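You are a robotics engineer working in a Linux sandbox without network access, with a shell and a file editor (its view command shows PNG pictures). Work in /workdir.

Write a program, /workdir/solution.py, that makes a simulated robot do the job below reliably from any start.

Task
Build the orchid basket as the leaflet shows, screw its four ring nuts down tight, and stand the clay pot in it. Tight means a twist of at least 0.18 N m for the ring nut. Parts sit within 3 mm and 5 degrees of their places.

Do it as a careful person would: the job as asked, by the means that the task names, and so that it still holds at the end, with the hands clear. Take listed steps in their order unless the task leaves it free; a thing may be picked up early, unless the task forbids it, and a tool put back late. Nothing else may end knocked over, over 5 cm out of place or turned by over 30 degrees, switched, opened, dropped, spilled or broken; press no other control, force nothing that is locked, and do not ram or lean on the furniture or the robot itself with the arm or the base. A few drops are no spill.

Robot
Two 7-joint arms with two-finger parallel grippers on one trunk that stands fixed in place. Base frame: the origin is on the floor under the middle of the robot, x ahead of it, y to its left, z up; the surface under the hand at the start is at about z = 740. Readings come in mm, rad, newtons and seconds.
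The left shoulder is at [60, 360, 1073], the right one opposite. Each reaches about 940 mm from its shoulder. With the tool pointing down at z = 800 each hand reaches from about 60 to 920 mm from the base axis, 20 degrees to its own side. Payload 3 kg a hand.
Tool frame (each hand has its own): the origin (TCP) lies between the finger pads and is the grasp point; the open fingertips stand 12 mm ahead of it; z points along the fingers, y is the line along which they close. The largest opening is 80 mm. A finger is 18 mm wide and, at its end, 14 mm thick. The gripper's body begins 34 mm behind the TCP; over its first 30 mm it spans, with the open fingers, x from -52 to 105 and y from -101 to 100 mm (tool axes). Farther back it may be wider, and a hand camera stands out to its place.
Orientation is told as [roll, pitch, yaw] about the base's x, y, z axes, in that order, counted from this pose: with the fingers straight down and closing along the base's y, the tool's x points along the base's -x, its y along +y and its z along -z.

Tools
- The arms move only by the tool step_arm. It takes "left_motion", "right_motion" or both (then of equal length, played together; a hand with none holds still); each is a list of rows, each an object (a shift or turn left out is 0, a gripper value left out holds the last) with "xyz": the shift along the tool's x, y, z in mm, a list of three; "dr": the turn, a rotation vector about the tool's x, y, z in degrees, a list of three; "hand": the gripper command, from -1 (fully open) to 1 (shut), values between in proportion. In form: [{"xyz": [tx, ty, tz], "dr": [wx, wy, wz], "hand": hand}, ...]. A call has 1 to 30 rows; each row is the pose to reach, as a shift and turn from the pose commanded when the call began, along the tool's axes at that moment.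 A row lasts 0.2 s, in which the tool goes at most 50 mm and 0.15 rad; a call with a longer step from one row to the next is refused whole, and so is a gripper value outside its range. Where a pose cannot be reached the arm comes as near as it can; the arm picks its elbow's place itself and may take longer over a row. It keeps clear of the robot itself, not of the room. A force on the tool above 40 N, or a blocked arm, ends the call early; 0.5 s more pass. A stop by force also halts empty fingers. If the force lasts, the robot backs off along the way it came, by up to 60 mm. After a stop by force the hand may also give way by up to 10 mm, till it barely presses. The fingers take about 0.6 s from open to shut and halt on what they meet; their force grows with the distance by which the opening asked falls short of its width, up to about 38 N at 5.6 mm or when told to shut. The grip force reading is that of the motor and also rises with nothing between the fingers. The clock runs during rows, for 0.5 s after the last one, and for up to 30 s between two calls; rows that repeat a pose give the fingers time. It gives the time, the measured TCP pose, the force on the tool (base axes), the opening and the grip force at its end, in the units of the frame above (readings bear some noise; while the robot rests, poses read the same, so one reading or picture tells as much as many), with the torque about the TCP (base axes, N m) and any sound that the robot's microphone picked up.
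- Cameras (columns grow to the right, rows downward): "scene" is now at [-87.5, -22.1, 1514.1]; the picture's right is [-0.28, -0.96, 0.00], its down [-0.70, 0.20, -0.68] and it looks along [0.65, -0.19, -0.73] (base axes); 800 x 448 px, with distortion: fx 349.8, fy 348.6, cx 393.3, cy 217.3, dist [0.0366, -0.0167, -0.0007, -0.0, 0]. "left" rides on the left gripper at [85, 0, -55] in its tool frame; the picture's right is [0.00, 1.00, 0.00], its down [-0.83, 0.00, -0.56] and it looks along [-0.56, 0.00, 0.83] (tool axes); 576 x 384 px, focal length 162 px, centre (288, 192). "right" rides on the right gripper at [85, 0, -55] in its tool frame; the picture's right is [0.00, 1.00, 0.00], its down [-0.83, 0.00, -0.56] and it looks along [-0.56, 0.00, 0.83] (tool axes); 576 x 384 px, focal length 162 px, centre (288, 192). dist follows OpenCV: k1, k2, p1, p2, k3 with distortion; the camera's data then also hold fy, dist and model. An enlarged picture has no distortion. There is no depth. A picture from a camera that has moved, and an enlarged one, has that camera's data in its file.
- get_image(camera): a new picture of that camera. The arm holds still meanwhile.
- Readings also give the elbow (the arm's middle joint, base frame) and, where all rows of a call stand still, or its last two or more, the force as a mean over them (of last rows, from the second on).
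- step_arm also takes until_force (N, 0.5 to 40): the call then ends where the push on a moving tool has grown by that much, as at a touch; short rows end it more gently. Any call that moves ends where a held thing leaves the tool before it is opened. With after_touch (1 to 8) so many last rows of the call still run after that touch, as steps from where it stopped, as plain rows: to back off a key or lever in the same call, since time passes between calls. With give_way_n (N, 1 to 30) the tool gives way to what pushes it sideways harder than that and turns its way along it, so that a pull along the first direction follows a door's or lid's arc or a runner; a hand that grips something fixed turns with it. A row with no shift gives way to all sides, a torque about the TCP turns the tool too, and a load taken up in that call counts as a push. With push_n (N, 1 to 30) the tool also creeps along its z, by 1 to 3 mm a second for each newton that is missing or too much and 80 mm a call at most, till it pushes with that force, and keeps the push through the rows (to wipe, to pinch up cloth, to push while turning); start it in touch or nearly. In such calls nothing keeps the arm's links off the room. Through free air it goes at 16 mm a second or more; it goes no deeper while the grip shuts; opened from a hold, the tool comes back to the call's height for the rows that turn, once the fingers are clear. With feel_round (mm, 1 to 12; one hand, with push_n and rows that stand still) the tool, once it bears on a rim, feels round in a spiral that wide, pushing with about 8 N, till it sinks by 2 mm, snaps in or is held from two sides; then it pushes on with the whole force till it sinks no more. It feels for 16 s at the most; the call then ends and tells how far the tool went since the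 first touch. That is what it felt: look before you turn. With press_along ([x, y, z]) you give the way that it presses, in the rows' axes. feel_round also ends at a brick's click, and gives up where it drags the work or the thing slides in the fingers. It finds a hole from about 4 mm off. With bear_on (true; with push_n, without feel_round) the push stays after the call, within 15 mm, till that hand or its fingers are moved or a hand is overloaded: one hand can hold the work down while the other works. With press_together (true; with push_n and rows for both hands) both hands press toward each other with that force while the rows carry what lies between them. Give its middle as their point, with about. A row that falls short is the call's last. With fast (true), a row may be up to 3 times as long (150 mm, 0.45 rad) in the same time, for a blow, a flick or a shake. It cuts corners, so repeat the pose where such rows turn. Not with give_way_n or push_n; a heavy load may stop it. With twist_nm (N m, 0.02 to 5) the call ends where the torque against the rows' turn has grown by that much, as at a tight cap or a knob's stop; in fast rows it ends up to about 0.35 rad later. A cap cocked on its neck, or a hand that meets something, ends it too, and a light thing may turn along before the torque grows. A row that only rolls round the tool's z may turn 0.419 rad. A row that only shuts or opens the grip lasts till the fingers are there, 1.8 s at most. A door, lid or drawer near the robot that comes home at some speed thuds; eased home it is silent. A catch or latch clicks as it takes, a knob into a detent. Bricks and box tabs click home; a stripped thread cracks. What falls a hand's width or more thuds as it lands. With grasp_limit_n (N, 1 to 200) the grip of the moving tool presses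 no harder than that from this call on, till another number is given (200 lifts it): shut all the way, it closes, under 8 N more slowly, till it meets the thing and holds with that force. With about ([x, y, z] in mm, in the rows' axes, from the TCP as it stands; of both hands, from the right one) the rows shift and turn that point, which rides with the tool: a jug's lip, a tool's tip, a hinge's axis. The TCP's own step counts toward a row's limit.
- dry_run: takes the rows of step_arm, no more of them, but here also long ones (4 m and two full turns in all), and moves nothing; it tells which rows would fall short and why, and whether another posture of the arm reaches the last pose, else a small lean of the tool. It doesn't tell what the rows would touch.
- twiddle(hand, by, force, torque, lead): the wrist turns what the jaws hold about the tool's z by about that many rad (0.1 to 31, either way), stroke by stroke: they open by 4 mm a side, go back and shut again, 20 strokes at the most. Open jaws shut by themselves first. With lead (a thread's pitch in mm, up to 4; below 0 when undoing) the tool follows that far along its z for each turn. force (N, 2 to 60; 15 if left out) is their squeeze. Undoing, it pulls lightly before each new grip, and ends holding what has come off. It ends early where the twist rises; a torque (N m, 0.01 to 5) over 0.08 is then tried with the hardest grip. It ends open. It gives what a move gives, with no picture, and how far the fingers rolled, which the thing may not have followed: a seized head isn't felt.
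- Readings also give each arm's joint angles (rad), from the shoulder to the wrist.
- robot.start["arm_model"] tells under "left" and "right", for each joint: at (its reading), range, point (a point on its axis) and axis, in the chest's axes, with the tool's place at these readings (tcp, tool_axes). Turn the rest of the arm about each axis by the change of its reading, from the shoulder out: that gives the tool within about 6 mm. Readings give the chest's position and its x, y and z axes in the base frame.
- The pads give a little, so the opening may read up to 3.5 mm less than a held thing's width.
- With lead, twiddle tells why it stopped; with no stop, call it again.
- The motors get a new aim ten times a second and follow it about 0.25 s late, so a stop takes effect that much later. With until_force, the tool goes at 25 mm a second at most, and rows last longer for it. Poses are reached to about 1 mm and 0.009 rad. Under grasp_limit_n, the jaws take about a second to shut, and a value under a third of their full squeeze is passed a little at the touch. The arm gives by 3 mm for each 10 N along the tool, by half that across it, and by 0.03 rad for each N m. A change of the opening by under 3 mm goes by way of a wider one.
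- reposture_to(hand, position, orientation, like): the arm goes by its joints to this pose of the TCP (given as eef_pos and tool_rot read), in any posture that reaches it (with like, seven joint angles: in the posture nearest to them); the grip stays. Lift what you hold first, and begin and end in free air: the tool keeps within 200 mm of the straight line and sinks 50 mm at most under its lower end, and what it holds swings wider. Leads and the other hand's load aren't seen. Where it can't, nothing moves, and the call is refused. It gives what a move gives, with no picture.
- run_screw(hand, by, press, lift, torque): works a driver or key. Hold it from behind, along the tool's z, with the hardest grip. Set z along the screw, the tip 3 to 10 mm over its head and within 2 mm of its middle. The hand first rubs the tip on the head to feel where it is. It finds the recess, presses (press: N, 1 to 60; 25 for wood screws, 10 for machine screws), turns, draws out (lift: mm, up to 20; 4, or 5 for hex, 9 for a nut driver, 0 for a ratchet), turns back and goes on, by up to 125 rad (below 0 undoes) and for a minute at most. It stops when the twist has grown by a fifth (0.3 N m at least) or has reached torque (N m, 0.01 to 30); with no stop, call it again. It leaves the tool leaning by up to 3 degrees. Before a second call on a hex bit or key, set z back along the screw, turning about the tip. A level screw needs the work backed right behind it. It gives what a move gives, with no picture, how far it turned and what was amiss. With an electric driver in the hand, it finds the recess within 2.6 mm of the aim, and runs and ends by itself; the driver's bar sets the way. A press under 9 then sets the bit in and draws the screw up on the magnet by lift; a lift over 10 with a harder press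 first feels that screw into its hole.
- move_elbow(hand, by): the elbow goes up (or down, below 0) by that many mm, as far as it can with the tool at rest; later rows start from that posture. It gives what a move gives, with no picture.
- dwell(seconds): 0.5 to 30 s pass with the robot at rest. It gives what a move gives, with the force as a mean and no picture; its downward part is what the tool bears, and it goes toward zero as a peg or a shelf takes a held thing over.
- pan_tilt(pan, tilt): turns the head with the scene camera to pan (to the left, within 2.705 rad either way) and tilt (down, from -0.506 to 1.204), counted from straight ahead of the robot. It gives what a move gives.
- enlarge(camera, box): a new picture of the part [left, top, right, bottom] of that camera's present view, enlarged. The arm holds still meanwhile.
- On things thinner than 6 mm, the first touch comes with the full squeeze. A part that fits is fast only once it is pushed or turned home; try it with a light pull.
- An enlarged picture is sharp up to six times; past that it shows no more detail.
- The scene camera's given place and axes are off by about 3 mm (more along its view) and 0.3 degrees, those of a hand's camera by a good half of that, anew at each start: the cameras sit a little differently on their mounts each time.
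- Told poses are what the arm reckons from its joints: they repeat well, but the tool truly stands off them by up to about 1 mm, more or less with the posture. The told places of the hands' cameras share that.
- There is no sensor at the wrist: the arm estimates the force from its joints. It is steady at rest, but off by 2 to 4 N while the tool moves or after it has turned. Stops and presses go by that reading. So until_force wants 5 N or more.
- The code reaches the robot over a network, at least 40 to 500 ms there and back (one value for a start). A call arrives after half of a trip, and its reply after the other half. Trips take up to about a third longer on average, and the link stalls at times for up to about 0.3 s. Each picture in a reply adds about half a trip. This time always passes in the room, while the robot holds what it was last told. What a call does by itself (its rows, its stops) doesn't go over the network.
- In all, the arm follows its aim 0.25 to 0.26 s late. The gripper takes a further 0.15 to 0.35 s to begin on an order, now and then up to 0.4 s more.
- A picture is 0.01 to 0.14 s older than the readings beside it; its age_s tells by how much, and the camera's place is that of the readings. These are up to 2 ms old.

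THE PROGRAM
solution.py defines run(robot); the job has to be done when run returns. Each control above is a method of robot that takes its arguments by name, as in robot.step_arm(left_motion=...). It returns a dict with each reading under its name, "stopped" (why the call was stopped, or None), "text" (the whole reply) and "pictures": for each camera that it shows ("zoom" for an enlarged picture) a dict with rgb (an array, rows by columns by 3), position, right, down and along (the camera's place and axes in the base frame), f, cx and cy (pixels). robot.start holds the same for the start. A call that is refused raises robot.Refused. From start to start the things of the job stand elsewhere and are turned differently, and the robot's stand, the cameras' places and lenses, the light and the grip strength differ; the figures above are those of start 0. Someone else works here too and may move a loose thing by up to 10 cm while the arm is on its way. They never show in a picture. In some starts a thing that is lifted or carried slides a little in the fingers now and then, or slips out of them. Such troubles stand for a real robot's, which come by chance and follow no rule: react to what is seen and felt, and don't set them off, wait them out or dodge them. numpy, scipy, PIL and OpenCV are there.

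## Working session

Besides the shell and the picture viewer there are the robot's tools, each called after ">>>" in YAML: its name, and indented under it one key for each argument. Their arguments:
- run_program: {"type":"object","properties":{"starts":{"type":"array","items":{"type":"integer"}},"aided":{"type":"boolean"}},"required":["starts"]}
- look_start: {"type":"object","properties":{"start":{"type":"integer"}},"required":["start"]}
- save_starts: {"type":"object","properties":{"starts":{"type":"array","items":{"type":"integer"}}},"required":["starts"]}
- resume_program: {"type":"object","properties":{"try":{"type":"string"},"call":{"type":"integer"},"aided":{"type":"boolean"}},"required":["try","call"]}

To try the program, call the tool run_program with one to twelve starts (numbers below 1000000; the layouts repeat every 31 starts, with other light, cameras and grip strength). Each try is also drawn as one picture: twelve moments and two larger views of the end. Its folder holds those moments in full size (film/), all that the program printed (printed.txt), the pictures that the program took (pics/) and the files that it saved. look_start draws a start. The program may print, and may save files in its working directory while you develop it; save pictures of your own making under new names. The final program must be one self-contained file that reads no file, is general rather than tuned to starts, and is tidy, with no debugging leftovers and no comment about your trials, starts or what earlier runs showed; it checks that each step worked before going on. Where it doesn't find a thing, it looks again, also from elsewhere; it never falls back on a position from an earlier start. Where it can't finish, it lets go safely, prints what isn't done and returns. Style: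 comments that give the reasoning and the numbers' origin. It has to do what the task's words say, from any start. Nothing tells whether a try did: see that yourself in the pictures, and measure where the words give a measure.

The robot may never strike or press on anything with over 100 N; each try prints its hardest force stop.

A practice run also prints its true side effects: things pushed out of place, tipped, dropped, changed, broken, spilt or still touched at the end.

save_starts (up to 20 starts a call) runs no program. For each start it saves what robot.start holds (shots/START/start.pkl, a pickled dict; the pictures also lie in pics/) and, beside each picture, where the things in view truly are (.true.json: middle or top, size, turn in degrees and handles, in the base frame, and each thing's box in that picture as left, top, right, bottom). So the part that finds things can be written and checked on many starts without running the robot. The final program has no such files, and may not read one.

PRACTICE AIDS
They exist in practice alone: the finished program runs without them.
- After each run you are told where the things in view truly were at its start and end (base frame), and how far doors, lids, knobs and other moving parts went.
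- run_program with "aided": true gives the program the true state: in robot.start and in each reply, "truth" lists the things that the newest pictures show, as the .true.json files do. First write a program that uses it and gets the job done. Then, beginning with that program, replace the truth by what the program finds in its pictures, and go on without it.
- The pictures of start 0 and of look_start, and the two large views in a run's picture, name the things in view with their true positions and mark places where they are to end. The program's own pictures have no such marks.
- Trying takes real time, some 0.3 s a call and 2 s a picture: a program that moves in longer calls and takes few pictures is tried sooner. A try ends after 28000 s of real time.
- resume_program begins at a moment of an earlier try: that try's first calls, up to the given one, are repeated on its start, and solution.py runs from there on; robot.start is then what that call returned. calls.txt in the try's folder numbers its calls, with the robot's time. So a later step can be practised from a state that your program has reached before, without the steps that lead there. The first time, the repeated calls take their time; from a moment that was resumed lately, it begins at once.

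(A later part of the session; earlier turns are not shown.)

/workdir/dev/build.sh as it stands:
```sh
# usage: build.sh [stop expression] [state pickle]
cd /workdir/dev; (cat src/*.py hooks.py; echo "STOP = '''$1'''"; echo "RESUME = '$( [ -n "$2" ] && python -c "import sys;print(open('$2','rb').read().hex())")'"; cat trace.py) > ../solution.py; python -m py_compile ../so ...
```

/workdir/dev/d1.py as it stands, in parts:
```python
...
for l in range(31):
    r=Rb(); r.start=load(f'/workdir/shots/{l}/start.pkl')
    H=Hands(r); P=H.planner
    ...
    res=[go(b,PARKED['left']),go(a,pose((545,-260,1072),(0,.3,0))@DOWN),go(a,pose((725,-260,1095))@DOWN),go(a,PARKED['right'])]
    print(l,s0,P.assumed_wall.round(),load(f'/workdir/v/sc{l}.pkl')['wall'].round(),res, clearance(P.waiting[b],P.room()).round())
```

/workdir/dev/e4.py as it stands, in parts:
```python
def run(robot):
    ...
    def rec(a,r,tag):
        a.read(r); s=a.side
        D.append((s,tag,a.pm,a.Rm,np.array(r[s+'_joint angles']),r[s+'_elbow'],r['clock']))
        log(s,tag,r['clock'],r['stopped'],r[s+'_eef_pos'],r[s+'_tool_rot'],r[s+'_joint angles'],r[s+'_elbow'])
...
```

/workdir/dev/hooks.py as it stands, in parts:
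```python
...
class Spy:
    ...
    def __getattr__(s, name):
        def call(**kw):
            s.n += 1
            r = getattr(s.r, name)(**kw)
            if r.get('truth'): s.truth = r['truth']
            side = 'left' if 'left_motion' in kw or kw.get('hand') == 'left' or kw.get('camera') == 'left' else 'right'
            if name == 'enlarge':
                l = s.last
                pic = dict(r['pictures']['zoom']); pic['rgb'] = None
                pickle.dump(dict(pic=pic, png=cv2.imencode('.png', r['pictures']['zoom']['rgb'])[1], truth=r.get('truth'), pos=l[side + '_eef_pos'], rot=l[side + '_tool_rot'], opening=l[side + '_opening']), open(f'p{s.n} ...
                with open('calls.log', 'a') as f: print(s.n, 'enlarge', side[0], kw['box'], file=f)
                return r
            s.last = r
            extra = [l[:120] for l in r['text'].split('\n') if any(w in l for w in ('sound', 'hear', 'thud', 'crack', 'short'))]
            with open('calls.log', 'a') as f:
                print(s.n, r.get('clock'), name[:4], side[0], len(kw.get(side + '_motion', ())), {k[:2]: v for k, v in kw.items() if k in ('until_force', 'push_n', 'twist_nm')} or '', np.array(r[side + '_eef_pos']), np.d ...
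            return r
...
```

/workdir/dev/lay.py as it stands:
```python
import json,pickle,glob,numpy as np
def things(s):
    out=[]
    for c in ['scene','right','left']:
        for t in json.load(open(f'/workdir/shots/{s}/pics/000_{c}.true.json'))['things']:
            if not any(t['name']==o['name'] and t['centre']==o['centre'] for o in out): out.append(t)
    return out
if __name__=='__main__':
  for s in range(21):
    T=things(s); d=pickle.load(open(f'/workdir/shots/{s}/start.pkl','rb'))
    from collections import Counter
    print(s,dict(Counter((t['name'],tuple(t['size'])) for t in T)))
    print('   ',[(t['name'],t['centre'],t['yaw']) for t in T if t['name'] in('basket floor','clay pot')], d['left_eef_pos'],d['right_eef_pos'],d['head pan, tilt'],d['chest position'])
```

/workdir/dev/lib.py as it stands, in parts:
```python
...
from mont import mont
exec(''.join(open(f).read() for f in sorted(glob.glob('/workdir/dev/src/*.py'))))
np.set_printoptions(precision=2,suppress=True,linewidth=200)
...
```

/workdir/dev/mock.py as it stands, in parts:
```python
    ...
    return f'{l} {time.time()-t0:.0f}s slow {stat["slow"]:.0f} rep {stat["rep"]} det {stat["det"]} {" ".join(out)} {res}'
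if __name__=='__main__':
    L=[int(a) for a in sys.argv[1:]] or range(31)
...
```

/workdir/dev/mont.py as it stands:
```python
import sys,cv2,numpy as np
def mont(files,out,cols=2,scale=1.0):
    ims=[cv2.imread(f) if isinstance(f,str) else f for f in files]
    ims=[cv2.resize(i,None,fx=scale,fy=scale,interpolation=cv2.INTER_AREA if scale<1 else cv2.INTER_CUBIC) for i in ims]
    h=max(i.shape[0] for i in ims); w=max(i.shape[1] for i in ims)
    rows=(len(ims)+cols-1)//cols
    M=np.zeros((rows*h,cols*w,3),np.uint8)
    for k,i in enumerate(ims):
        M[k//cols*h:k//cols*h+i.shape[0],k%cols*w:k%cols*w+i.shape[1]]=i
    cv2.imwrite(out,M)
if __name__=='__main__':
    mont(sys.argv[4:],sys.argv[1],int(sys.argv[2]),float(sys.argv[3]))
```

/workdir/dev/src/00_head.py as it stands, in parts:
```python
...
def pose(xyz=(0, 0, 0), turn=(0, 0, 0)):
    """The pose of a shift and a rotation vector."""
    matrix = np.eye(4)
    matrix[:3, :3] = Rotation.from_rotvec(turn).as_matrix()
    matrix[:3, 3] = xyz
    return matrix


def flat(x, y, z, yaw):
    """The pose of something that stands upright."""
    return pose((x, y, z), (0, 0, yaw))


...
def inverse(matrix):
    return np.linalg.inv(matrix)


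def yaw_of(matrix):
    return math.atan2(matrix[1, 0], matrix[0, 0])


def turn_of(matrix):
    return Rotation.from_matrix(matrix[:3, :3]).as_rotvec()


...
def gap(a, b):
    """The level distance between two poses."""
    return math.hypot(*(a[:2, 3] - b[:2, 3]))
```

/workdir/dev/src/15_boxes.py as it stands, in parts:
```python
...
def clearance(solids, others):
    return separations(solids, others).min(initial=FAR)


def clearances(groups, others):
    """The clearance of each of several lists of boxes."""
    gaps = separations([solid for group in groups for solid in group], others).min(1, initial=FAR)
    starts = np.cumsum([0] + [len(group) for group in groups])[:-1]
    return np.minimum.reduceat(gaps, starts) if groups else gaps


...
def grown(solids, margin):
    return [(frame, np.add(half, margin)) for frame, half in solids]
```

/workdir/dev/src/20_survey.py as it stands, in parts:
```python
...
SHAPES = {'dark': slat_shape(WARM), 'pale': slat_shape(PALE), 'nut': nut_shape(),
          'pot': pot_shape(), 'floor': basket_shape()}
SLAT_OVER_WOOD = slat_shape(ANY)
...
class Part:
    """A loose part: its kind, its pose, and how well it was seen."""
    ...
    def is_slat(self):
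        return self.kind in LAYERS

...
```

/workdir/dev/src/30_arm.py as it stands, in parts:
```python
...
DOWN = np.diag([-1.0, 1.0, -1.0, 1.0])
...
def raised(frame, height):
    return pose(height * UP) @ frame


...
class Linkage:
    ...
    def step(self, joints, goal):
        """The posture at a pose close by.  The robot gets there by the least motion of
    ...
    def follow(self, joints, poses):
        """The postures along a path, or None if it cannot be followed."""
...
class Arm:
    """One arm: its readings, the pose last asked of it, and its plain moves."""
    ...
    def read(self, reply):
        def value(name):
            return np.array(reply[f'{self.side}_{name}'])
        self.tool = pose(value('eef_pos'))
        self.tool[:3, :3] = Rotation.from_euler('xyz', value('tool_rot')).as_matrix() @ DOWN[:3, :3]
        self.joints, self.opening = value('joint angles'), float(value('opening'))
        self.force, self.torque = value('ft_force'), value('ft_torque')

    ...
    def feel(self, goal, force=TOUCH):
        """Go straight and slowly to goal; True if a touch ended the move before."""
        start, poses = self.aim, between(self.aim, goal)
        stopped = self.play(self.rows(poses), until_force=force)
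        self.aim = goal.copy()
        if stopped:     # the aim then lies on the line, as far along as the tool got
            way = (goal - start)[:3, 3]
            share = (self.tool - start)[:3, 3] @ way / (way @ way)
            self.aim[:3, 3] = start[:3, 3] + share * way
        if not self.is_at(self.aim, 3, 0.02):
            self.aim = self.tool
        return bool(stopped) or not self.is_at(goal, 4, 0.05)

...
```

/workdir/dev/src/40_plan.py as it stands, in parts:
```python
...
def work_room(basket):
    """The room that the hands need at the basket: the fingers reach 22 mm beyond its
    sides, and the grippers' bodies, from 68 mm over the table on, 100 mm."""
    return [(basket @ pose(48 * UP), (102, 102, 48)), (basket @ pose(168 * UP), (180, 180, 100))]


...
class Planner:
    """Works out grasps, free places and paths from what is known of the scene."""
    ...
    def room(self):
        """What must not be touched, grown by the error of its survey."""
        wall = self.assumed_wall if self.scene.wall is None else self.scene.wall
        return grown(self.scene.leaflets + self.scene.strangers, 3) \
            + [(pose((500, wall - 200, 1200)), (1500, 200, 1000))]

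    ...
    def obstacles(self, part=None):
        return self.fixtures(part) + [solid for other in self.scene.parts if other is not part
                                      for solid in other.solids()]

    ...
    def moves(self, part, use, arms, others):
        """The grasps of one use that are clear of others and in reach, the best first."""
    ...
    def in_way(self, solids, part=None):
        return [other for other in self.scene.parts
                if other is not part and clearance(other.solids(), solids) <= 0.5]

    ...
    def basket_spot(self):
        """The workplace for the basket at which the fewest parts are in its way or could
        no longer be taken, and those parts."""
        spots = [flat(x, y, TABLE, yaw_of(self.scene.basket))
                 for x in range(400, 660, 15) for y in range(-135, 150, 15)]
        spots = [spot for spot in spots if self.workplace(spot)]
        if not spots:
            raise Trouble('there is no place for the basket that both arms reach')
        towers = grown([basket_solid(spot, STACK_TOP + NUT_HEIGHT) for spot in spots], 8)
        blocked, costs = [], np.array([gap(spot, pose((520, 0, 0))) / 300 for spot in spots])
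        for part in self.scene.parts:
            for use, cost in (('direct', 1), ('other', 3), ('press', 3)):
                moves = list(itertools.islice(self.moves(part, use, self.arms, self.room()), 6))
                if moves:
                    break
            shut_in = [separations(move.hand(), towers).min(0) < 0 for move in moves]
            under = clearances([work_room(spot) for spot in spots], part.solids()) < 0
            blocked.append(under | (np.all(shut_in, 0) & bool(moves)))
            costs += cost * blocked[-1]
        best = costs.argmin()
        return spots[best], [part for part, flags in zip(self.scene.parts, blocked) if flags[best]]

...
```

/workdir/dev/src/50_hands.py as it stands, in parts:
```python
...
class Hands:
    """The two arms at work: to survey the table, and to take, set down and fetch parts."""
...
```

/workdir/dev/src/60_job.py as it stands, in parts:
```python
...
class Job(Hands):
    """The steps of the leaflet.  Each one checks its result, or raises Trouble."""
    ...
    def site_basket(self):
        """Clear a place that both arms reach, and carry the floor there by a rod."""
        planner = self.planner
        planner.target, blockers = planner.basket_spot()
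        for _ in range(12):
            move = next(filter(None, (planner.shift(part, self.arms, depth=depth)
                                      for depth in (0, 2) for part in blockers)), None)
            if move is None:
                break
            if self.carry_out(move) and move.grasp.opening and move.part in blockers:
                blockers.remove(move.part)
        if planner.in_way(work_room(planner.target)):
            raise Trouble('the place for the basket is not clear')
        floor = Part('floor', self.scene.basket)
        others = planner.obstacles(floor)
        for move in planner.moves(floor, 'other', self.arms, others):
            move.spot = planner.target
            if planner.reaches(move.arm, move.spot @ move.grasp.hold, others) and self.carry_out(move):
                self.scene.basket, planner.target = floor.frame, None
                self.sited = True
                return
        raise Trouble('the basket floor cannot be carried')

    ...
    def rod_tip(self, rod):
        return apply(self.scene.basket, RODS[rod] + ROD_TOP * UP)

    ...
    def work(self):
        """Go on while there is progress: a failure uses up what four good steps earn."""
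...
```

```bash
cd /workdir/dev; cat lib.py | head -40; cat > fake.py <<'EOF'
"""The job's own code on an ideal robot with ideal eyes: finds slips of the pen and planning failures."""
import sys, pickle, time, traceback, glob
src = ''.join(open(f).read() for f in sorted(glob.glob('/workdir/dev/src/*.py')))
exec(compile(src, 'src', 'exec'))
def load(p): return pickle.load(open(p, 'rb'))
class Refused(Exception): pass
class Fake:
    Refused = Refused
    def __init__(s, l):
        s.start = load(f'/workdir/shots/{l}/start.pkl'); s.state = dict(s.start); s.n = 0; s.t = 0; s.cmd = {}; s.log = []
    def put(s, side, T, q):
        s.state[side + '_eef_pos'] = T[:3, 3].tolist(); s.state[side + '_tool_rot'] = Rotation.from_matrix((T @ DOWN)[:3, :3]).as_euler('xyz').tolist(); s.state[side + '_joint angles'] = list(q); s.cmd[side] = T
    def step_arm(s, left_motion=None, right_motion=None, **k):
        side = 'left' if left_motion else 'right'; rows = left_motion or right_motion; arm = next(a for a in s.job.arms if a.side == side)
        assert 1 <= len(rows) <= 30
        T0 = s.cmd.get(side, arm.tool); poses = [T0 @ pose(r.get('xyz', (0, 0, 0)), np.radians(r.get('dr', (0, 0, 0)))) for r in rows]
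        for a, b in zip([T0] + poses, poses):
            d = inverse(a) @ b; t = turn_of(d); assert np.linalg.norm(d[:3, 3]) <= 50
            assert np.linalg.norm(t) <= .15 or (np.linalg.norm(t) <= .419 and np.linalg.norm(d[:3, 3]) < .01 and np.linalg.norm(t[:2]) < 1e-3), t
        arm.linkage.limits += (-.13, .13); q = arm.linkage.follow(arm.joints, poses); arm.linkage.limits -= (-.13, .13)
        if q is None: raise Refused(f'cannot follow {arm.joints.round(2)}')
        s.put(side, poses[-1], q[-1]); s.n += 1; s.t += .2 * len(rows) + .6
        for r in rows:
            if 'hand' in r:
                assert -1 <= r['hand'] <= 1
                s.state[side + '_opening'] = max(40 * (1 - r['hand']), s.width if r['hand'] == 1 else 0)
        s.state[side + '_ft_force'] = [0, 0, 22 if poses[-1][2, 3] < 860 else 0]
        if s.job.turned and s.state[side + '_opening'] == 5.8 and any(abs(poses[-1][:3, 3] - s.job.rod_tip(r))[:2].max() < 3 and t > 11 * math.pi for r, t in s.job.turned.items()): s.state[side + '_opening'] = 7.5
        return dict(s.state, stopped='touch' if k.get('until_force') and s.touch else None)
    def reposture_to(s, hand, position, orientation, like):
        s.state[hand + '_joint angles'] = like; s.n += 1; s.t += 2; return dict(s.state, stopped=None)
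class V:
    def __init__(s): s.screens = [0, 0]
    def shows(s, p): return np.zeros(3)
def one(l):
    R = Fake(l); R.width = 5.8; R.touch = False; J = Job(R); R.job = J; out = []
    d = load(f'/workdir/v/sc{l}.pkl')
    def survey(self):
        if self.scene.basket is None: self.scene.__dict__.update(d); self.scene.parts = [Part(k, f) for k, f in self.scene.parts]
    Hands.survey = survey; Arm.look_at = lambda *a: V(); Hands.look_round = lambda *a: None; Hands.find_held = lambda *a: None
    G = globals(); n = [0]
    def ffit(view, shape, frame, span):
        if shape is SHAPES['pot'] and not n[0]: n[0] = 1; return pose((3, 0, 0)) @ frame, .8
        if shape is SLAT_OVER_WOOD and len(J.scene.slats) in (1, 6): return frame, .3
        return frame, .8
    G['fit'] = ffit; G['fit_nut'] = lambda v, f, *a: (f @ flat(0, 0, 0, np.random.rand() * 3), .8)
    take, draw, press = Hands.take, Hands.draw, Job.press_slat
    def take2(self, m):
        R.width = 17 if m.part.is_slat() else 5.8; out.append(m.part.kind[:2] + m.arm.side[0] + ('' if m.spot is None else '*')); take(self, m); 
    def draw2(self, m): R.touch = True; out.append('DRAG'); draw(self, m); R.touch = False
    J.take = lambda m: take2(J, m); J.draw = lambda m: draw2(J, m); J.press_slat = lambda: press(J) * 0
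    G['print'] = lambda *a: out.append('[' + ' '.join(map(str, a))[:90] + ']')
    t = time.time()
    try: J.work()
    except Exception: out.append(traceback.format_exc())
    del G['print']
    b = J.scene.basket; room = clearance([(b @ flat(0, 0, 20, a), (150, 30, 20)) for a in np.arange(8) * math.pi / 8], J.planner.room())
    return f'{l} {b[:2, 3].round()} room {room:.0f} front {b[0, 3] - J.scene.front:.0f} calls {R.n} t {R.t:.0f} cpu {time.time() - t:.0f} ' + ' '.join(o for o in out if len(o) != 3)
if __name__ == '__main__':
    import multiprocessing as mp
    with mp.Pool(2) as p:
        for r in p.imap(one, [int(a) for a in sys.argv[1:]] or range(31)): print(r, flush=True)
EOF
export OMP_NUM_THREADS=1 OPENBLAS_NUM_THREADS=1; time timeout 550 python fake.py
```

```text
import glob,pickle,sys,time
sys.path.insert(0,'/workdir/dev')
from mont import mont
exec(''.join(open(f).read() for f in sorted(glob.glob('/workdir/dev/src/*.py'))))
np.set_printoptions(precision=2,suppress=True,linewidth=200)
def load(f): return pickle.load(open(f,'rb'))
def tool(d):
    T=np.eye(4); T[:3,:3]=d['R']; T[:3,3]=d['p']; return T
def tpose(t):
    z={'b':740,'c':t['centre'][2]-45,'r':t['centre'][2]-21}.get(t['name'][0],t['centre'][2])
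    return flat(*t['centre'][:2],z,math.radians(t['yaw']))
def draw(im,view,shape,T,col=(0,255,0),k=1):
    P,N,W=edge_points(view,shape,T)
    for u,n,w in zip(view.project(P),N,W):
        u=(u+.5)*k-.5
        cv2.circle(im,(int(u[0]*16+.5),int(u[1]*16+.5)),8,(255,0,255) if w.any() else col,-1,cv2.LINE_AA,4)
def canvas(view,k=1): return cv2.resize(view.rgb[...,::-1].copy(),None,fx=k,fy=k,interpolation=cv2.INTER_CUBIC)
def short(T): return np.r_[T[:3,3],np.degrees(Rotation.from_matrix(T[:3,:3]).as_euler('xyz'))]
def surveys():
    fs=glob.glob('/workdir/runs/01[367]_start*/survey.pkl')
    return {int(f.split('start')[1].split('/')[0])%31:f for f in fs}
def pv(run,n,err=None):
    """view, tool, truth of a picture logged by the Spy"""
    d=load(glob.glob(f'/workdir/runs/{run:03d}_*/p{n}.pkl')[0] if isinstance(run,int) else f'{run}/p{n}.pkl'); pic=d['pic']; pic['rgb']=cv2.imdecode(d['png'],1)
    T=pose(d['pos']); T[:3,:3]=Rotation.from_euler('xyz',d['rot']).as_matrix()@DOWN[:3,:3]
    v=View(pic,[(T,hand_boxes(d['opening']))])
    if err is not None: v.eye-=T[:3,:3]@np.array(err)
    return v,T,d['truth']
def tnear(tr,word,xy): return min((t for t in tr if word in t['name']),key=lambda t:math.hypot(t['centre'][0]-xy[0],t['centre'][1]-xy[1]))
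def errs(run):
    import re
    l=[l for l in open(f'{run}/log.txt') if '  calibrate' in l and 'None' not in l][-1]
    v=[float(x) for x in re.findall(r'-?\d+\.\d*',l.split('calibrate')[1])]; return {'r':v[:3],'l':v[3:]}
def pvc(run,n):
    run=f'/workdir/runs/{run}'
    side=[l.split()[2] for l in open(f'{run}/calls.log') if l.split()[0]==str(n)][0]
    return pv(run,n,errs(run)[side])
def crop(v,P,shape=None,f=None,k=4,r=200):
    u=((v.project(np.asarray(P,float))+.5)*k).astype(int)+r; im=canvas(v,k)
    if shape is not None: draw(im,v,shape,f,k=k)
0 [460. 105.] room -17 front 175 calls 423 t 529 cpu 6 dal* dal* nur* flr* dal* DRAG [Trying again: the nut does not go on the rod] [Trying again: the nut does not go on the rod] [Trying again: the nut does not go on the rod] [Trying again: the nut does not go on the rod] [Trying again: the nut does not go on the rod] [Trying again: the nut does not go on the rod] [Trying again: the nut does not go on the rod] [Trying again: the nut does not go on the rod] [Not done: 4 nuts to screw tight, 1 pot to stand in the middle]
1 [ 767. -137.] room -11 front 436 calls 24 t 29 cpu 3 dal* [Trying again: cannot follow [ 0.15 -0.01  0.05  2.63  0.    0.52 -2.65]] [Trying again: cannot follow [ 0.15 -0.01  0.05  2.63  0.    0.52 -2.65]] [Trying again: cannot follow [ 0.15 -0.01  0.05  2.63  0.    0.52 -2.65]] [Trying again: cannot follow [ 0.15 -0.01  0.05  2.63  0.    0.52 -2.65]] [Trying again: cannot follow [ 0.15 -0.01  0.05  2.63  0.    0.52 -2.65]] [Trying again: cannot follow [ 0.15 -0.01  0.05  2.63  0.    0.52 -2.65]] [While clearing away: cannot follow [ 0.15 -0.01  0.05  2.63  0.    0.52 -2.65]] [Not done: 10 slats to put on, 4 nuts to screw tight, 1 pot to stand in the middle]
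2 [430.   0.] room 60 front 145 calls 456 t 581 cpu 10 nur* nur* dar* flr* par* DRAG DRAG dal* [Trying again: the nut does not go on the rod] [Trying again: the nut does not go on the rod] [Trying again: the nut does not go on the rod] [Trying again: the nut does not go on the rod] [Trying again: the nut does not go on the rod] [Trying again: the nut does not go on the rod] [Trying again: the nut does not go on the rod] [Trying again: the nut does not go on the rod] [Not done: 4 nuts to screw tight, 1 pot to stand in the middle]
3 [520. -15.] room 60 front 237 calls 438 t 590 cpu 11 dal* nur* flr* par* par* [Trying again: the nut does not go on the rod] [Trying again: the nut does not go on the rod] [Trying again: the nut does not go on the rod] [Trying again: the nut does not go on the rod] [Trying again: the nut does not go on the rod] [Trying again: the nut does not go on the rod] [Trying again: the nut does not go on the rod] [Trying again: the nut does not go on the rod] [Not done: 4 nuts to screw tight, 1 pot to stand in the middle]
4 [520. -60.] room 60 front 237 calls 436 t 545 cpu 6 nur* par* nul* flr* DRAG DRAG [Trying again: the nut does not go on the rod] [Trying again: the nut does not go on the rod] [Trying again: the nut does not go on the rod] [Trying again: the nut does not go on the rod] [Trying again: the nut does not go on the rod] [Trying again: the nut does not go on the rod] [Trying again: the nut does not go on the rod] [Trying again: the nut does not go on the rod] [Not done: 4 nuts to screw tight, 1 pot to stand in the middle]
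5 [505.   0.] room 60 front 221 calls 448 t 613 cpu 7 dal* dal* flr* [Trying again: cannot follow [ 0.63 -0.   -0.37  2.68 -0.01  0.46 -1.63]] por* DRAG dal* [Trying again: the nut does not go on the rod] [Trying again: the nut does not go on the rod] [Trying again: the nut does not go on the rod] [Trying again: the nut does not go on the rod] [Trying again: the nut does not go on the rod] [Trying again: the nut does not go on the rod] [Trying again: the nut does not go on the rod] [Trying again: the nut does not go on the rod] [Not done: 4 nuts to screw tight, 1 pot to stand in the middle]
6 [475. 120.] room 60 front 191 calls 419 t 523 cpu 5 dal* flr* par* dal* DRAG [Trying again: the nut does not go on the rod] [Trying again: the nut does not go on the rod] [Trying again: the nut does not go on the rod] [Trying again: the nut does not go on the rod] [Trying again: the nut does not go on the rod] [Trying again: the nut does not go on the rod] [Trying again: the nut does not go on the rod] [Trying again: the nut does not go on the rod] [Not done: 4 nuts to screw tight, 1 pot to stand in the middle]
7 [460. -45.] room 60 front 177 calls 444 t 616 cpu 8 nur* nul* flr* DRAG [Trying again: the nut does not go on the rod] [Trying again: the nut does not go on the rod] [Trying again: the nut does not go on the rod] [Trying again: the nut does not go on the rod] [Trying again: the nut does not go on the rod] [Trying again: the nut does not go on the rod] [Trying again: the nut does not go on the rod] [Trying again: the nut does not go on the rod] [Not done: 4 nuts to screw tight, 1 pot to stand in the middle]
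8 [520. -60.] room 60 front 235 calls 439 t 537 cpu 8 nul* nur* flr* par* dal* dal* [Trying again: the nut does not go on the rod] [Trying again: the nut does not go on the rod] [Trying again: the nut does not go on the rod] [Trying again: the nut does not go on the rod] [Trying again: the nut does not go on the rod] [Trying again: the nut does not go on the rod] [Trying again: the nut does not go on the rod] [Trying again: the nut does not go on the rod] [Not done: 4 nuts to screw tight, 1 pot to stand in the middle]
9 [ 665. -154.] room 42 front 382 calls 12 t 21 cpu 15 dar* [Trying again: the place for the basket is not clear] [Trying again: the place for the basket is not clear] [Trying again: the place for the basket is not clear] [Trying again: the place for the basket is not clear] [Trying again: the place for the basket is not clear] [Trying again: the place for the basket is not clear] [Trying again: the place for the basket is not clear] [Trying again: the place for the basket is not clear] [Not done: 10 slats to put on, 4 nuts to screw tight, 1 pot to stand in the middle]
10 [445. -15.] room 60 front 161 calls 455 t 593 cpu 9 dal* dal* nur* flr* par* DRAG DRAG [Trying again: the nut does not go on the rod] [Trying again: the nut does not go on the rod] [Trying again: the nut does not go on the rod] [Trying again: the nut does not go on the rod] [Trying again: the nut does not go on the rod] [Trying again: the nut does not go on the rod] [Trying again: the nut does not go on the rod] [Trying again: the nut does not go on the rod] [Not done: 4 nuts to screw tight, 1 pot to stand in the middle]
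11 [520. -60.] room 60 front 237 calls 420 t 502 cpu 5 nul* [Trying again: the place for the basket is not clear] flr* DRAG par* dar* [Trying again: the nut does not go on the rod] [Trying again: the nut does not go on the rod] [Trying again: the nut does not go on the rod] [Trying again: the nut does not go on the rod] [Trying again: the nut does not go on the rod] [Trying again: the nut does not go on the rod] [Trying again: the nut does not go on the rod] [Trying again: the nut does not go on the rod] [Not done: 4 nuts to screw tight, 1 pot to stand in the middle]
12 [ 647. -161.] room 19 front 363 calls 24 t 29 cpu 3 dar* [Trying again: cannot follow [ 0.28 -0.05  0.4   2.68  0.04  0.5  -1.49]] [Trying again: cannot follow [ 0.28 -0.05  0.4   2.68  0.04  0.5  -1.49]] [Trying again: cannot follow [ 0.28 -0.05  0.4   2.68  0.04  0.5  -1.49]] [Trying again: cannot follow [ 0.28 -0.05  0.4   2.68  0.04  0.5  -1.49]] [Trying again: cannot follow [ 0.28 -0.05  0.4   2.68  0.04  0.5  -1.49]] [Trying again: cannot follow [ 0.28 -0.05  0.4   2.68  0.04  0.5  -1.49]] [While clearing away: cannot follow [ 0.28 -0.05  0.4   2.68  0.04  0.5  -1.49]] [Not done: 10 slats to put on, 4 nuts to screw tight, 1 pot to stand in the middle]
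13 [460.  45.] room 54 front 175 calls 423 t 581 cpu 7 dal* flr* par* par* DRAG [Trying again: the nut does not go on the rod] [Trying again: the nut does not go on the rod] [Trying again: the nut does not go on the rod] [Trying again: the nut does not go on the rod] [Trying again: the nut does not go on the rod] [Trying again: the nut does not go on the rod] [Trying again: the nut does not go on the rod] [Trying again: the nut does not go on the rod] [Not done: 4 nuts to screw tight, 1 pot to stand in the middle]
14 [595. -45.] room 60 front 313 calls 440 t 563 cpu 6 nur* nur* flr* par* DRAG [Trying again: the nut does not go on the rod] [Trying again: the nut does not go on the rod] [Trying again: the nut does not go on the rod] [Trying again: the nut does not go on the rod] [Trying again: the nut does not go on the rod] [Trying again: the nut does not go on the rod] [Trying again: the nut does not go on the rod] [Trying again: the nut does not go on the rod] [Not done: 4 nuts to screw tight, 1 pot to stand in the middle]
15 [475.  45.] room 60 front 192 calls 447 t 615 cpu 7 dar* nul* nul* flr* par* par* dal* [Trying again: the nut does not go on the rod] [Trying again: the nut does not go on the rod] [Trying again: the nut does not go on the rod] [Trying again: the nut does not go on the rod] [Trying again: the nut does not go on the rod] [Trying again: the nut does not go on the rod] [Trying again: the nut does not go on the rod] [Trying again: the nut does not go on the rod] [Not done: 4 nuts to screw tight, 1 pot to stand in the middle]
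16 [415.  60.] room 60 front 131 calls 456 t 612 cpu 9 nur* flr* par* DRAG dal* [Trying again: the nut does not go on the rod] [Trying again: the nut does not go on the rod] [Trying again: the nut does not go on the rod] [Trying again: the nut does not go on the rod] [Trying again: the nut does not go on the rod] [Trying again: the nut does not go on the rod] [Trying again: the nut does not go on the rod] [Trying again: the nut does not go on the rod] [Not done: 4 nuts to screw tight, 1 pot to stand in the middle]
17 [430. -15.] room 60 front 147 calls 436 t 611 cpu 6 dar* dar* flr* par* DRAG DRAG [Trying again: the nut does not go on the rod] [Trying again: the nut does not go on the rod] [Trying again: the nut does not go on the rod] [Trying again: the nut does not go on the rod] [Trying again: the nut does not go on the rod] [Trying again: the nut does not go on the rod] [Trying again: the nut does not go on the rod] [Trying again: the nut does not go on the rod] [Not done: 4 nuts to screw tight, 1 pot to stand in the middle]
18 [520.  30.] room 60 front 239 calls 254 t 356 cpu 4 dar* dal* flr* DRAG [Trying again: cannot follow [-0.01  1.38  0.54  0.78 -0.71  0.84 -2.78]] [Trying again: the hand met something on its way down to the dark part] [Trying again: the hand met something on its way down to the dark part] [Trying again: the hand met something on its way down to the dark part] [Trying again: the hand met something on its way down to the dark part] [Trying again: the hand met something on its way down to the dark part] [Trying again: the hand met something on its way down to the dark part] [Trying again: the hand met something on its way down to the dark part] [Not done: 1 slats to put on, 4 nuts to screw tight, 1 pot to stand in the middle]
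19 [415. -30.] room 60 front 132 calls 412 t 531 cpu 5 nul* flr* DRAG DRAG [Trying again: the nut does not go on the rod] [Trying again: the nut does not go on the rod] [Trying again: the nut does not go on the rod] [Trying again: the nut does not go on the rod] [Trying again: the nut does not go on the rod] [Trying again: the nut does not go on the rod] [Trying again: the nut does not go on the rod] [Trying again: the nut does not go on the rod] [Not done: 4 nuts to screw tight, 1 pot to stand in the middle]
20 [460.   0.] room 60 front 176 calls 421 t 591 cpu 5 dal* dar* flr* dal* [Trying again: the nut does not go on the rod] [Trying again: the nut does not go on the rod] [Trying again: the nut does not go on the rod] [Trying again: the nut does not go on the rod] [Trying again: the nut does not go on the rod] [Trying again: the nut does not go on the rod] [Trying again: the nut does not go on the rod] [Trying again: the nut does not go on the rod] [Not done: 4 nuts to screw tight, 1 pot to stand in the middle]
21 [520. -30.] room 60 front 236 calls 449 t 561 cpu 7 pal* nul* flr* DRAG par* par* dal* [Trying again: the nut does not go on the rod] [Trying again: the nut does not go on the rod] [Trying again: the nut does not go on the rod] [Trying again: the nut does not go on the rod] [Trying again: the nut does not go on the rod] [Trying again: the nut does not go on the rod] [Trying again: the nut does not go on the rod] [Trying again: the nut does not go on the rod] [Not done: 4 nuts to screw tight, 1 pot to stand in the middle]
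22 [ 740. -100.] room -21 front 458 calls 24 t 24 cpu 2 dal* [Trying again: cannot follow [ 0.28 -0.01  0.1   2.64  0.    0.52  0.59]] [Trying again: cannot follow [ 0.28 -0.01  0.1   2.64  0.    0.52  0.59]] [Trying again: cannot follow [ 0.28 -0.01  0.1   2.64  0.    0.52  0.59]] [Trying again: cannot follow [ 0.28 -0.01  0.1   2.64  0.    0.52  0.59]] [Trying again: cannot follow [ 0.28 -0.01  0.1   2.64  0.    0.52  0.59]] [Trying again: cannot follow [ 0.28 -0.01  0.1   2.64  0.    0.52  0.59]] [While clearing away: cannot follow [ 0.28 -0.01  0.1   2.64  0.    0.52  0.59]] [Not done: 10 slats to put on, 4 nuts to screw tight, 1 pot to stand in the middle]
23 [415. -60.] room 60 front 132 calls 484 t 706 cpu 7 dal* flr* par* par* DRAG dal* DRAG [Trying again: the nut does not go on the rod] [Trying again: the nut does not go on the rod] [Trying again: the nut does not go on the rod] [Trying again: the nut does not go on the rod] [Trying again: the nut does not go on the rod] [Trying again: the nut does not go on the rod] [Trying again: the nut does not go on the rod] [Trying again: the nut does not go on the rod] [Not done: 4 nuts to screw tight, 1 pot to stand in the middle]
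24 [475. 120.] room 60 front 146 calls 258 t 369 cpu 5 dal* nur* flr* DRAG dal* DRAG [Trying again: cannot follow [ 0.27  1.39  0.01  0.76  0.46  0.53 -0.81]] [Trying again: the hand met something on its way down to the dark part] [Trying again: the hand met something on its way down to the dark part] [Trying again: the hand met something on its way down to the dark part] [Trying again: the hand met something on its way down to the dark part] [Trying again: the hand met something on its way down to the dark part] [Trying again: the hand met something on its way down to the dark part] [Trying again: the hand met something on its way down to the dark part] [Not done: 1 slats to put on, 4 nuts to screw tight, 1 pot to stand in the middle]
25 [445. -15.] room 60 front 163 calls 439 t 594 cpu 11 dal* flr* par* par* par* dal* [Trying again: the nut does not go on the rod] [Trying again: the nut does not go on the rod] [Trying again: the nut does not go on the rod] [Trying again: the nut does not go on the rod] [Trying again: the nut does not go on the rod] [Trying again: the nut does not go on the rod] [Trying again: the nut does not go on the rod] [Trying again: the nut does not go on the rod] [Not done: 4 nuts to screw tight, 1 pot to stand in the middle]
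26 [ 550. -105.] room 60 front 267 calls 478 t 593 cpu 10 dal* nul* dal* nur* flr* par* par* dar* dal* [Trying again: the nut does not go on the rod] [Trying again: the nut does not go on the rod] [Trying again: the nut does not go on the rod] [Trying again: the nut does not go on the rod] [Trying again: the nut does not go on the rod] [Trying again: the nut does not go on the rod] [Trying again: the nut does not go on the rod] [Trying again: the nut does not go on the rod] [Not done: 4 nuts to screw tight, 1 pot to stand in the middle]
27 [475.   0.] room 60 front 190 calls 448 t 560 cpu 5 dal* dal* flr* par* par* dal* dal* [Trying again: the nut does not go on the rod] [Trying again: the nut does not go on the rod] [Trying again: the nut does not go on the rod] [Trying again: the nut does not go on the rod] [Trying again: the nut does not go on the rod] [Trying again: the nut does not go on the rod] [Trying again: the nut does not go on the rod] [Trying again: the nut does not go on the rod] [Not done: 4 nuts to screw tight, 1 pot to stand in the middle]
28 [475. 120.] room 55 front 143 calls 257 t 348 cpu 9 nul* flr* dal* par* dal* DRAG [Trying again: cannot follow [ 0.34  1.38 -0.06  0.76  0.64  0.62 -1.04]] [Trying again: the hand met something on its way down to the dark part] [Trying again: the hand met something on its way down to the dark part] [Trying again: the hand met something on its way down to the dark part] [Trying again: the hand met something on its way down to the dark part] [Trying again: the hand met something on its way down to the dark part] [Trying again: the hand met something on its way down to the dark part] [Trying again: the hand met something on its way down to the dark part] [Not done: 1 slats to put on, 4 nuts to screw tight, 1 pot to stand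 in the middle]
29 [475.  90.] room 57 front 191 calls 448 t 580 cpu 8 dal* nur* flr* par* par* DRAG [Trying again: the nut does not go on the rod] [Trying again: the nut does not go on the rod] [Trying again: the nut does not go on the rod] [Trying again: the nut does not go on the rod] [Trying again: the nut does not go on the rod] [Trying again: the nut does not go on the rod] [Trying again: the nut does not go on the rod] [Trying again: the nut does not go on the rod] [Not done: 4 nuts to screw tight, 1 pot to stand in the middle]
30 [445. -15.] room 60 front 162 calls 434 t 536 cpu 7 nul* nur* flr* par* DRAG DRAG [Trying again: the nut does not go on the rod] [Trying again: the nut does not go on the rod] [Trying again: the nut does not go on the rod] [Trying again: the nut does not go on the rod] [Trying again: the nut does not go on the rod] [Trying again: the nut does not go on the rod] [Trying again: the nut does not go on the rod] [Trying again: the nut does not go on the rod] [Not done: 4 nuts to screw tight, 1 pot to stand in the middle]
real	1m48.472s
user	3m30.693s
sys	0m0.799s
```

```bash
cd /workdir/dev; python - <<'EOF'
s=open('fake.py').read()
s=s.replace("if q is None: raise Refused(f'cannot follow {arm.joints.round(2)}')","if q is None: raise Refused(f'cannot follow {side[0]} {arm.joints.round(2)} {T0[:3,3].round()} {poses[-1][:3,3].round()} {traceback.extract_stack()[-5].name} {traceback.extract_stack()[-4].name} {traceback.extract_stack()[-3].name}')")
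s=s.replace("        arm.linkage.limits += (-.13","        if k.get('until_force') == 6: poses = [raised(poses[-1], 5)]\n        arm.linkage.limits += (-.13")
s=s.replace("s.touch else None","s.touch or k.get('until_force') == 6 else None")
s=s.replace("[:90]","[:150]").replace("' '.join(o for o in out if len(o) != 3)","' '.join(o for i, o in enumerate(out) if len(o) != 3 and not (o[0] == '[' and o in out[:i]))")
s=s.replace("def draw2(self, m): R.touch = True; out.append('DRAG'); draw(self, m); R.touch = False","def draw2(self, m):\n        R.touch = True; out.append('DRAG')\n        try: draw(self, m)\n        finally: R.touch = False")
open('fake.py','w').write(s)
EOF
export OMP_NUM_THREADS=1 OPENBLAS_NUM_THREADS=1; time timeout 550 python fake.py 0 1 2 5 9 11 12 18 24; python - <<'EOF'
import pickle,numpy as np
d=pickle.load(open('/workdir/shots/1/start.pkl','rb')); print(np.array(d['arm_model']['left']['range']).round(2).tolist())
EOF
```

```text
0 [460. 105.] room -17 front 175 calls 626 t 903 cpu 6 dal* dal* nur* flr* dal* DRAG [The basket is built.]
1 [ 767. -137.] room -11 front 436 calls 24 t 29 cpu 3 dal* [Trying again: cannot follow l [ 0.15 -0.01  0.05  2.63  0.    0.52 -2.65] [481. 275. 890.] [481. 275. 754.] carry_out set_down feel] [Trying again: cannot follow l [ 0.15 -0.01  0.05  2.63  0.    0.52 -2.65] [481. 275. 890.] [481. 275. 754.] free_hands set_down feel] [While clearing away: cannot follow l [ 0.15 -0.01  0.05  2.63  0.    0.52 -2.65] [481. 275. 890.] [481. 275. 754.] free_hands set_down feel] [Not done: 10 slats to put on, 4 nuts to screw tight, 1 pot to stand in the middle]
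2 [430.   0.] room 60 front 145 calls 673 t 954 cpu 10 nur* nur* dar* flr* par* DRAG DRAG dal* [The basket is built.]
5 [505.   0.] room 60 front 221 calls 693 t 963 cpu 7 dal* dal* flr* [Trying again: cannot follow l [ 0.63 -0.   -0.37  2.68 -0.01  0.46 -1.63] [460. 254. 875.] [460. 254. 756.] carry_out reach feel] por* DRAG dal* nul* nur* [The basket is built.]
9 [ 665. -154.] room 42 front 382 calls 12 t 21 cpu 16 dar* [Trying again: the place for the basket is not clear] [Not done: 10 slats to put on, 4 nuts to screw tight, 1 pot to stand in the middle]
11 [520. -60.] room 60 front 237 calls 662 t 908 cpu 5 nul* [Trying again: the place for the basket is not clear] flr* DRAG par* dar* nul* [The basket is built.]
12 [ 647. -161.] room 19 front 363 calls 24 t 29 cpu 3 dar* [Trying again: cannot follow r [ 0.28 -0.05  0.4   2.68  0.04  0.5  -1.49] [ 384. -100.  890.] [ 384. -100.  755.] carry_out set_down feel] [Trying again: cannot follow r [ 0.28 -0.05  0.4   2.68  0.04  0.5  -1.49] [ 384. -100.  890.] [ 384. -100.  754.] free_hands set_down feel] [While clearing away: cannot follow r [ 0.28 -0.05  0.4   2.68  0.04  0.5  -1.49] [ 384. -100.  890.] [ 384. -100.  754.] free_hands set_down feel] [Not done: 10 slats to put on, 4 nuts to screw tight, 1 pot to stand in the middle]
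18 [520.  30.] room 60 front 239 calls 254 t 356 cpu 5 dar* dal* flr* DRAG [Trying again: cannot follow l [-0.01  1.38  0.54  0.78 -0.71  0.84 -2.78] [876. 165. 776.] [876. 165. 765.] draw2 draw feel] DRAG [Trying again: cannot follow l [-0.01  1.38  0.54  0.78 -0.72  0.84 -2.78] [876. 165. 776.] [876. 165. 765.] draw2 draw feel] DRAG DRAG [Trying again: cannot follow l [-0.01  1.38  0.55  0.78 -0.72  0.84 -2.78] [876. 165. 776.] [876. 165. 765.] draw2 draw feel] DRAG DRAG DRAG DRAG [Not done: 1 slats to put on, 4 nuts to screw tight, 1 pot to stand in the middle]
24 [475. 120.] room 60 front 146 calls 265 t 375 cpu 5 dal* nur* flr* DRAG dal* DRAG [Trying again: cannot follow l [ 0.27  1.39  0.01  0.76  0.46  0.53 -0.81] [889. 109. 766.] [824. 137. 763.] draw2 draw strain] DRAG DRAG DRAG [Trying again: cannot follow l [ 0.27  1.39  0.01  0.76  0.47  0.53 -0.81] [889. 109. 766.] [824. 137. 763.] draw2 draw strain] DRAG DRAG DRAG [Trying again: cannot follow l [ 0.28  1.39  0.01  0.76  0.47  0.53 -0.81] [889. 109. 766.] [824. 137. 763.] draw2 draw strain] DRAG [Not done: 1 slats to put on, 4 nuts to screw tight, 1 pot to stand in the middle]
[[-2.86, 2.86], [-1.73, 1.73], [-2.86, 2.86], [0.1, 3.04], [-2.86, 2.86], [-0.58, 3.12], [-3.65, 2.08]]
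real	0m31.879s
user	0m59.811s
sys	0m0.411s
```

```bash
cd /workdir/dev; python - <<'EOF'
s=open('fake.py').read()
s=s.replace("q = arm.linkage.follow(arm.joints, poses);","q = loose_follow(arm.linkage, arm.joints, poses);")
s=s.replace("class Refused(Exception): pass","""class Refused(Exception): pass
import inspect, textwrap
exec(textwrap.dedent(src[src.index('    def step(self, joints, goal)'):src.index('    def follow(self')]).replace('> 0.75', '> 0.6').replace('> 0.15 else', '> 0.05 else').replace('def step', 'def loose_step'))
def loose_follow(L, q, poses):
    out = []
    for g in poses:
        q = loose_step(L, q, g)
        if q is None: return None
        out.append(q)
    return out""")
open('fake.py','w').write(s)
EOF
cat > d5.py <<'EOF'
import sys; sys.argv=sys.argv[:1]+sys.argv[1:]
exec(open('fake.py').read().split("if __name__")[0])
np.set_printoptions(precision=0,suppress=True)
def sh(p): return (p.kind,p.frame[:2,3].round().tolist(),round(math.degrees(yaw_of(p.frame))))
bs=Planner.basket_spot
def bs2(self):
    r=bs(self); sys.stdout.write(f'spot {r[0][:2,3]} {[sh(p) for p in r[1]]}\n'); return r
Planner.basket_spot=bs2
shf=Planner.shift
def sh2(self,part,arms,keep_clear=(),depth=2):
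    m=shf(self,part,arms,keep_clear,depth)
    if self.target is not None and not keep_clear: sys.stdout.write(f'  shift {sh(part)} d{depth} carries {[len(list(self.moves(part,"other",[a],self.obstacles(part)))) for a in self.arms]} -> {m and (sh(m.part),m.spot[:2,3])}\n')
    return m
Planner.shift=sh2
Job.calibrate=lambda s: sys.exit()
Job.recover=lambda s: sys.exit()
try: one(int(sys.argv[1]))
except SystemExit: pass
EOF
export OMP_NUM_THREADS=1 OPENBLAS_NUM_THREADS=1; python d5.py 9; python d5.py 11; cat top.py | head -30
```

```text
spot [445.  45.] [('dark', [419.0, 56.0], 112)]
  shift ('dark', [419.0, 56.0], 112) d0 carries [108, 80] -> (('dark', [419.0, 56.0], 112), array([483., 250.]))
spot [505. -30.] [('nut', [435.0, -50.0], -21)]
  shift ('nut', [435.0, -50.0], -21) d0 carries [176, 175] -> (('nut', [435.0, -50.0], -21), array([358., -50.]))
import sys; sys.path.insert(0,'/workdir/dev')
from lay import *; from mont import mont
import cv2
def project(c,P):
    d=np.asarray(P,float)-c['position']; z=d@c['along']; x=d@c['right']/z; y=d@c['down']/z
    if 'dist' in c:
        k1,k2,p1,p2,k3=c['dist']; r2=x*x+y*y; g=1+k1*r2+k2*r2*r2+k3*r2**3
        x,y=x*g+2*p1*x*y+p2*(r2+2*x*x),y*g+p1*(r2+2*y*y)+2*p2*x*y
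    return np.stack([c['cx']+c['f']*x,c['cy']+c.get('fy',c['f'])*y],-1)
def ortho(c,z=740,x0=200,x1=1100,y0=-750,y1=450,s=3):
    X,Y=np.meshgrid(np.arange(x1,x0,-s),np.arange(y1,y0,-s),indexing='ij')
    u=project(c,np.stack([X,Y,np.full(X.shape,z)],-1)).astype(np.float32)
    return cv2.remap(c['rgb'][...,::-1],u[...,0],u[...,1],cv2.INTER_LINEAR)
if __name__=='__main__':
  ims=[]
  for s in range(31):
    d=pickle.load(open(f'/workdir/shots/{s}/start.pkl','rb')); T=things(s)
    im=ortho(d['pictures']['scene'])
    px=lambda x,y:(int((450-y)/3),int((1100-x)/3))
    for t in T:
        x,y,_=t['centre']; b=cv2.boxPoints(((x,y),t['size'][:2],t['yaw']))
        cv2.polylines(im,[np.array([px(*p) for p in b])],True,{'d':(0,0,255),'p':(0,255,255),'r':(0,255,0),'c':(255,0,255),'b':(255,0,0)}[t['name'][0]],1)
    for sy in(360,-360): cv2.circle(im,px(60,sy),int(806/3),(255,255,0),1)
    cv2.putText(im,str(s),(5,20),0,.7,(0,0,255),2)
    ims.append(im)
    far=[(t['name'],t['centre'][:2],t['yaw'],int(np.hypot(t['centre'][0]-60,t['centre'][1]-360)),int(np.hypot(t['centre'][0]-60,t['centre'][1]+360))) for t in T]
    print(s,len(T),[f for f in far if min(f[3:])>750], 'basket',[f[1:] for f in far if f[0][0]=='b'])
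  mont(ims[:16],'/workdir/v/m1.png',4); mont(ims[16:],'/workdir/v/m2.png',4)
```

```bash
cd /workdir/dev; python - <<'EOF'
p='src/60_job.py'; s=open(p).read()
s=s.replace("if planner.in_way(work_room(planner.target)):","if planner.in_way(grown(work_room(planner.target), -5)):")
open(p,'w').write(s)
p='src/40_plan.py'; s=open(p).read()
s=s.replace('''        blocked, costs = [], np.array([gap(spot, pose((520, 0, 0))) / 300 for spot in spots])
''','''        blocked, costs = [], np.array([gap(spot, pose((520, 0, 0))) / 300 for spot in spots])
        # When a nut comes tight it turns the basket a little, and swings its corners out.
        swings = [[(spot @ flat(0, 0, 20, k * math.pi / 8), (150, 30, 20)) for k in range(8)] for spot in spots]
        costs += np.maximum(-clearances(swings, self.room()), 0) / 8
''')
open(p,'w').write(s)
EOF
export OMP_NUM_THREADS=1 OPENBLAS_NUM_THREADS=1; time timeout 550 python fake.py | sed 's/\[The basket is built.\]/OK/; s/calls [0-9]* //; s/front [0-9]* //'; cd ..; sh dev/build.sh
```

```text
0 [430. -75.] room 60 t 940 cpu 6 dar* nur* nul* nur* flr* dal* DRAG OK
1 [490.  75.] room 60 t 934 cpu 5 dal* dal* nul* flr* par* dal* dal* OK
2 [430.   0.] room 60 t 956 cpu 9 nur* nur* dar* flr* par* DRAG DRAG dal* OK
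3 [520. -15.] room 60 t 935 cpu 10 dal* nur* flr* par* par* OK
4 [520. -60.] room 60 t 940 cpu 8 nur* par* nul* flr* DRAG DRAG nur* OK
5 [505.   0.] room 60 t 962 cpu 6 dal* dal* flr* por* DRAG dal* nul* nur* OK
6 [475. 120.] room 60 t 916 cpu 4 dal* flr* par* dal* DRAG OK
7 [460. -45.] room 60 t 928 cpu 7 nur* nul* flr* DRAG OK
8 [520. -60.] room 60 t 909 cpu 7 nul* nur* flr* par* dal* dal* OK
9 [445.  45.] room 60 t 941 cpu 12 dar* flr* par* dal* dal* nur* OK
10 [445. -15.] room 60 t 942 cpu 13 dal* dal* nur* flr* par* DRAG DRAG nur* OK
11 [505. -30.] room 60 t 921 cpu 6 nul* flr* DRAG par* dal* nul* OK
12 [460. 120.] room 25 t 948 cpu 16 dar* dal* flr* par* DRAG nur* OK
13 [460.  45.] room 54 t 914 cpu 7 dal* flr* par* par* DRAG OK
14 [595. -45.] room 60 t 903 cpu 10 nur* nur* flr* par* DRAG nur* OK
15 [475.  45.] room 60 t 934 cpu 5 dar* nul* nul* flr* par* par* dal* OK
16 [415.  60.] room 60 t 934 cpu 8 nur* flr* par* DRAG dal* OK
17 [430. -15.] room 60 t 968 cpu 5 dar* dar* flr* par* DRAG DRAG nur* OK
18 [520.  30.] room 60 t 939 cpu 4 dar* dal* flr* DRAG nul* OK
19 [415. -30.] room 60 t 906 cpu 5 nul* flr* DRAG DRAG nul* OK
20 [460.   0.] room 60 t 914 cpu 5 dal* dar* flr* dal* nur* nur* OK
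21 [520. -30.] room 60 t 924 cpu 12 pal* nul* flr* DRAG par* par* dal* nur* OK
22 [490.   0.] room 60 t 902 cpu 5 dal* dal* flr* par* dal* OK
23 [415. -60.] room 60 t 989 cpu 6 dal* flr* par* par* DRAG dal* DRAG nul* OK
24 [475. 120.] room 60 t 922 cpu 5 dal* nur* flr* DRAG dal* DRAG OK
25 [445. -15.] room 60 t 968 cpu 11 dal* flr* par* par* par* dal* nur* nur* OK
26 [ 550. -105.] room 60 t 1015 cpu 10 dal* nul* dal* nur* flr* par* par* dar* dal* nur* OK
27 [475.   0.] room 60 t 920 cpu 4 dal* dal* flr* par* par* dal* dal* OK
28 [475. 120.] room 55 t 950 cpu 9 nul* flr* dal* par* dal* DRAG OK
29 [475.  90.] room 57 t 947 cpu 7 dal* nur* flr* par* par* DRAG OK
30 [445. -15.] room 60 t 921 cpu 5 nul* nur* flr* par* DRAG DRAG nur* OK
real	1m58.174s
user	3m46.888s
sys	0m0.678s
```

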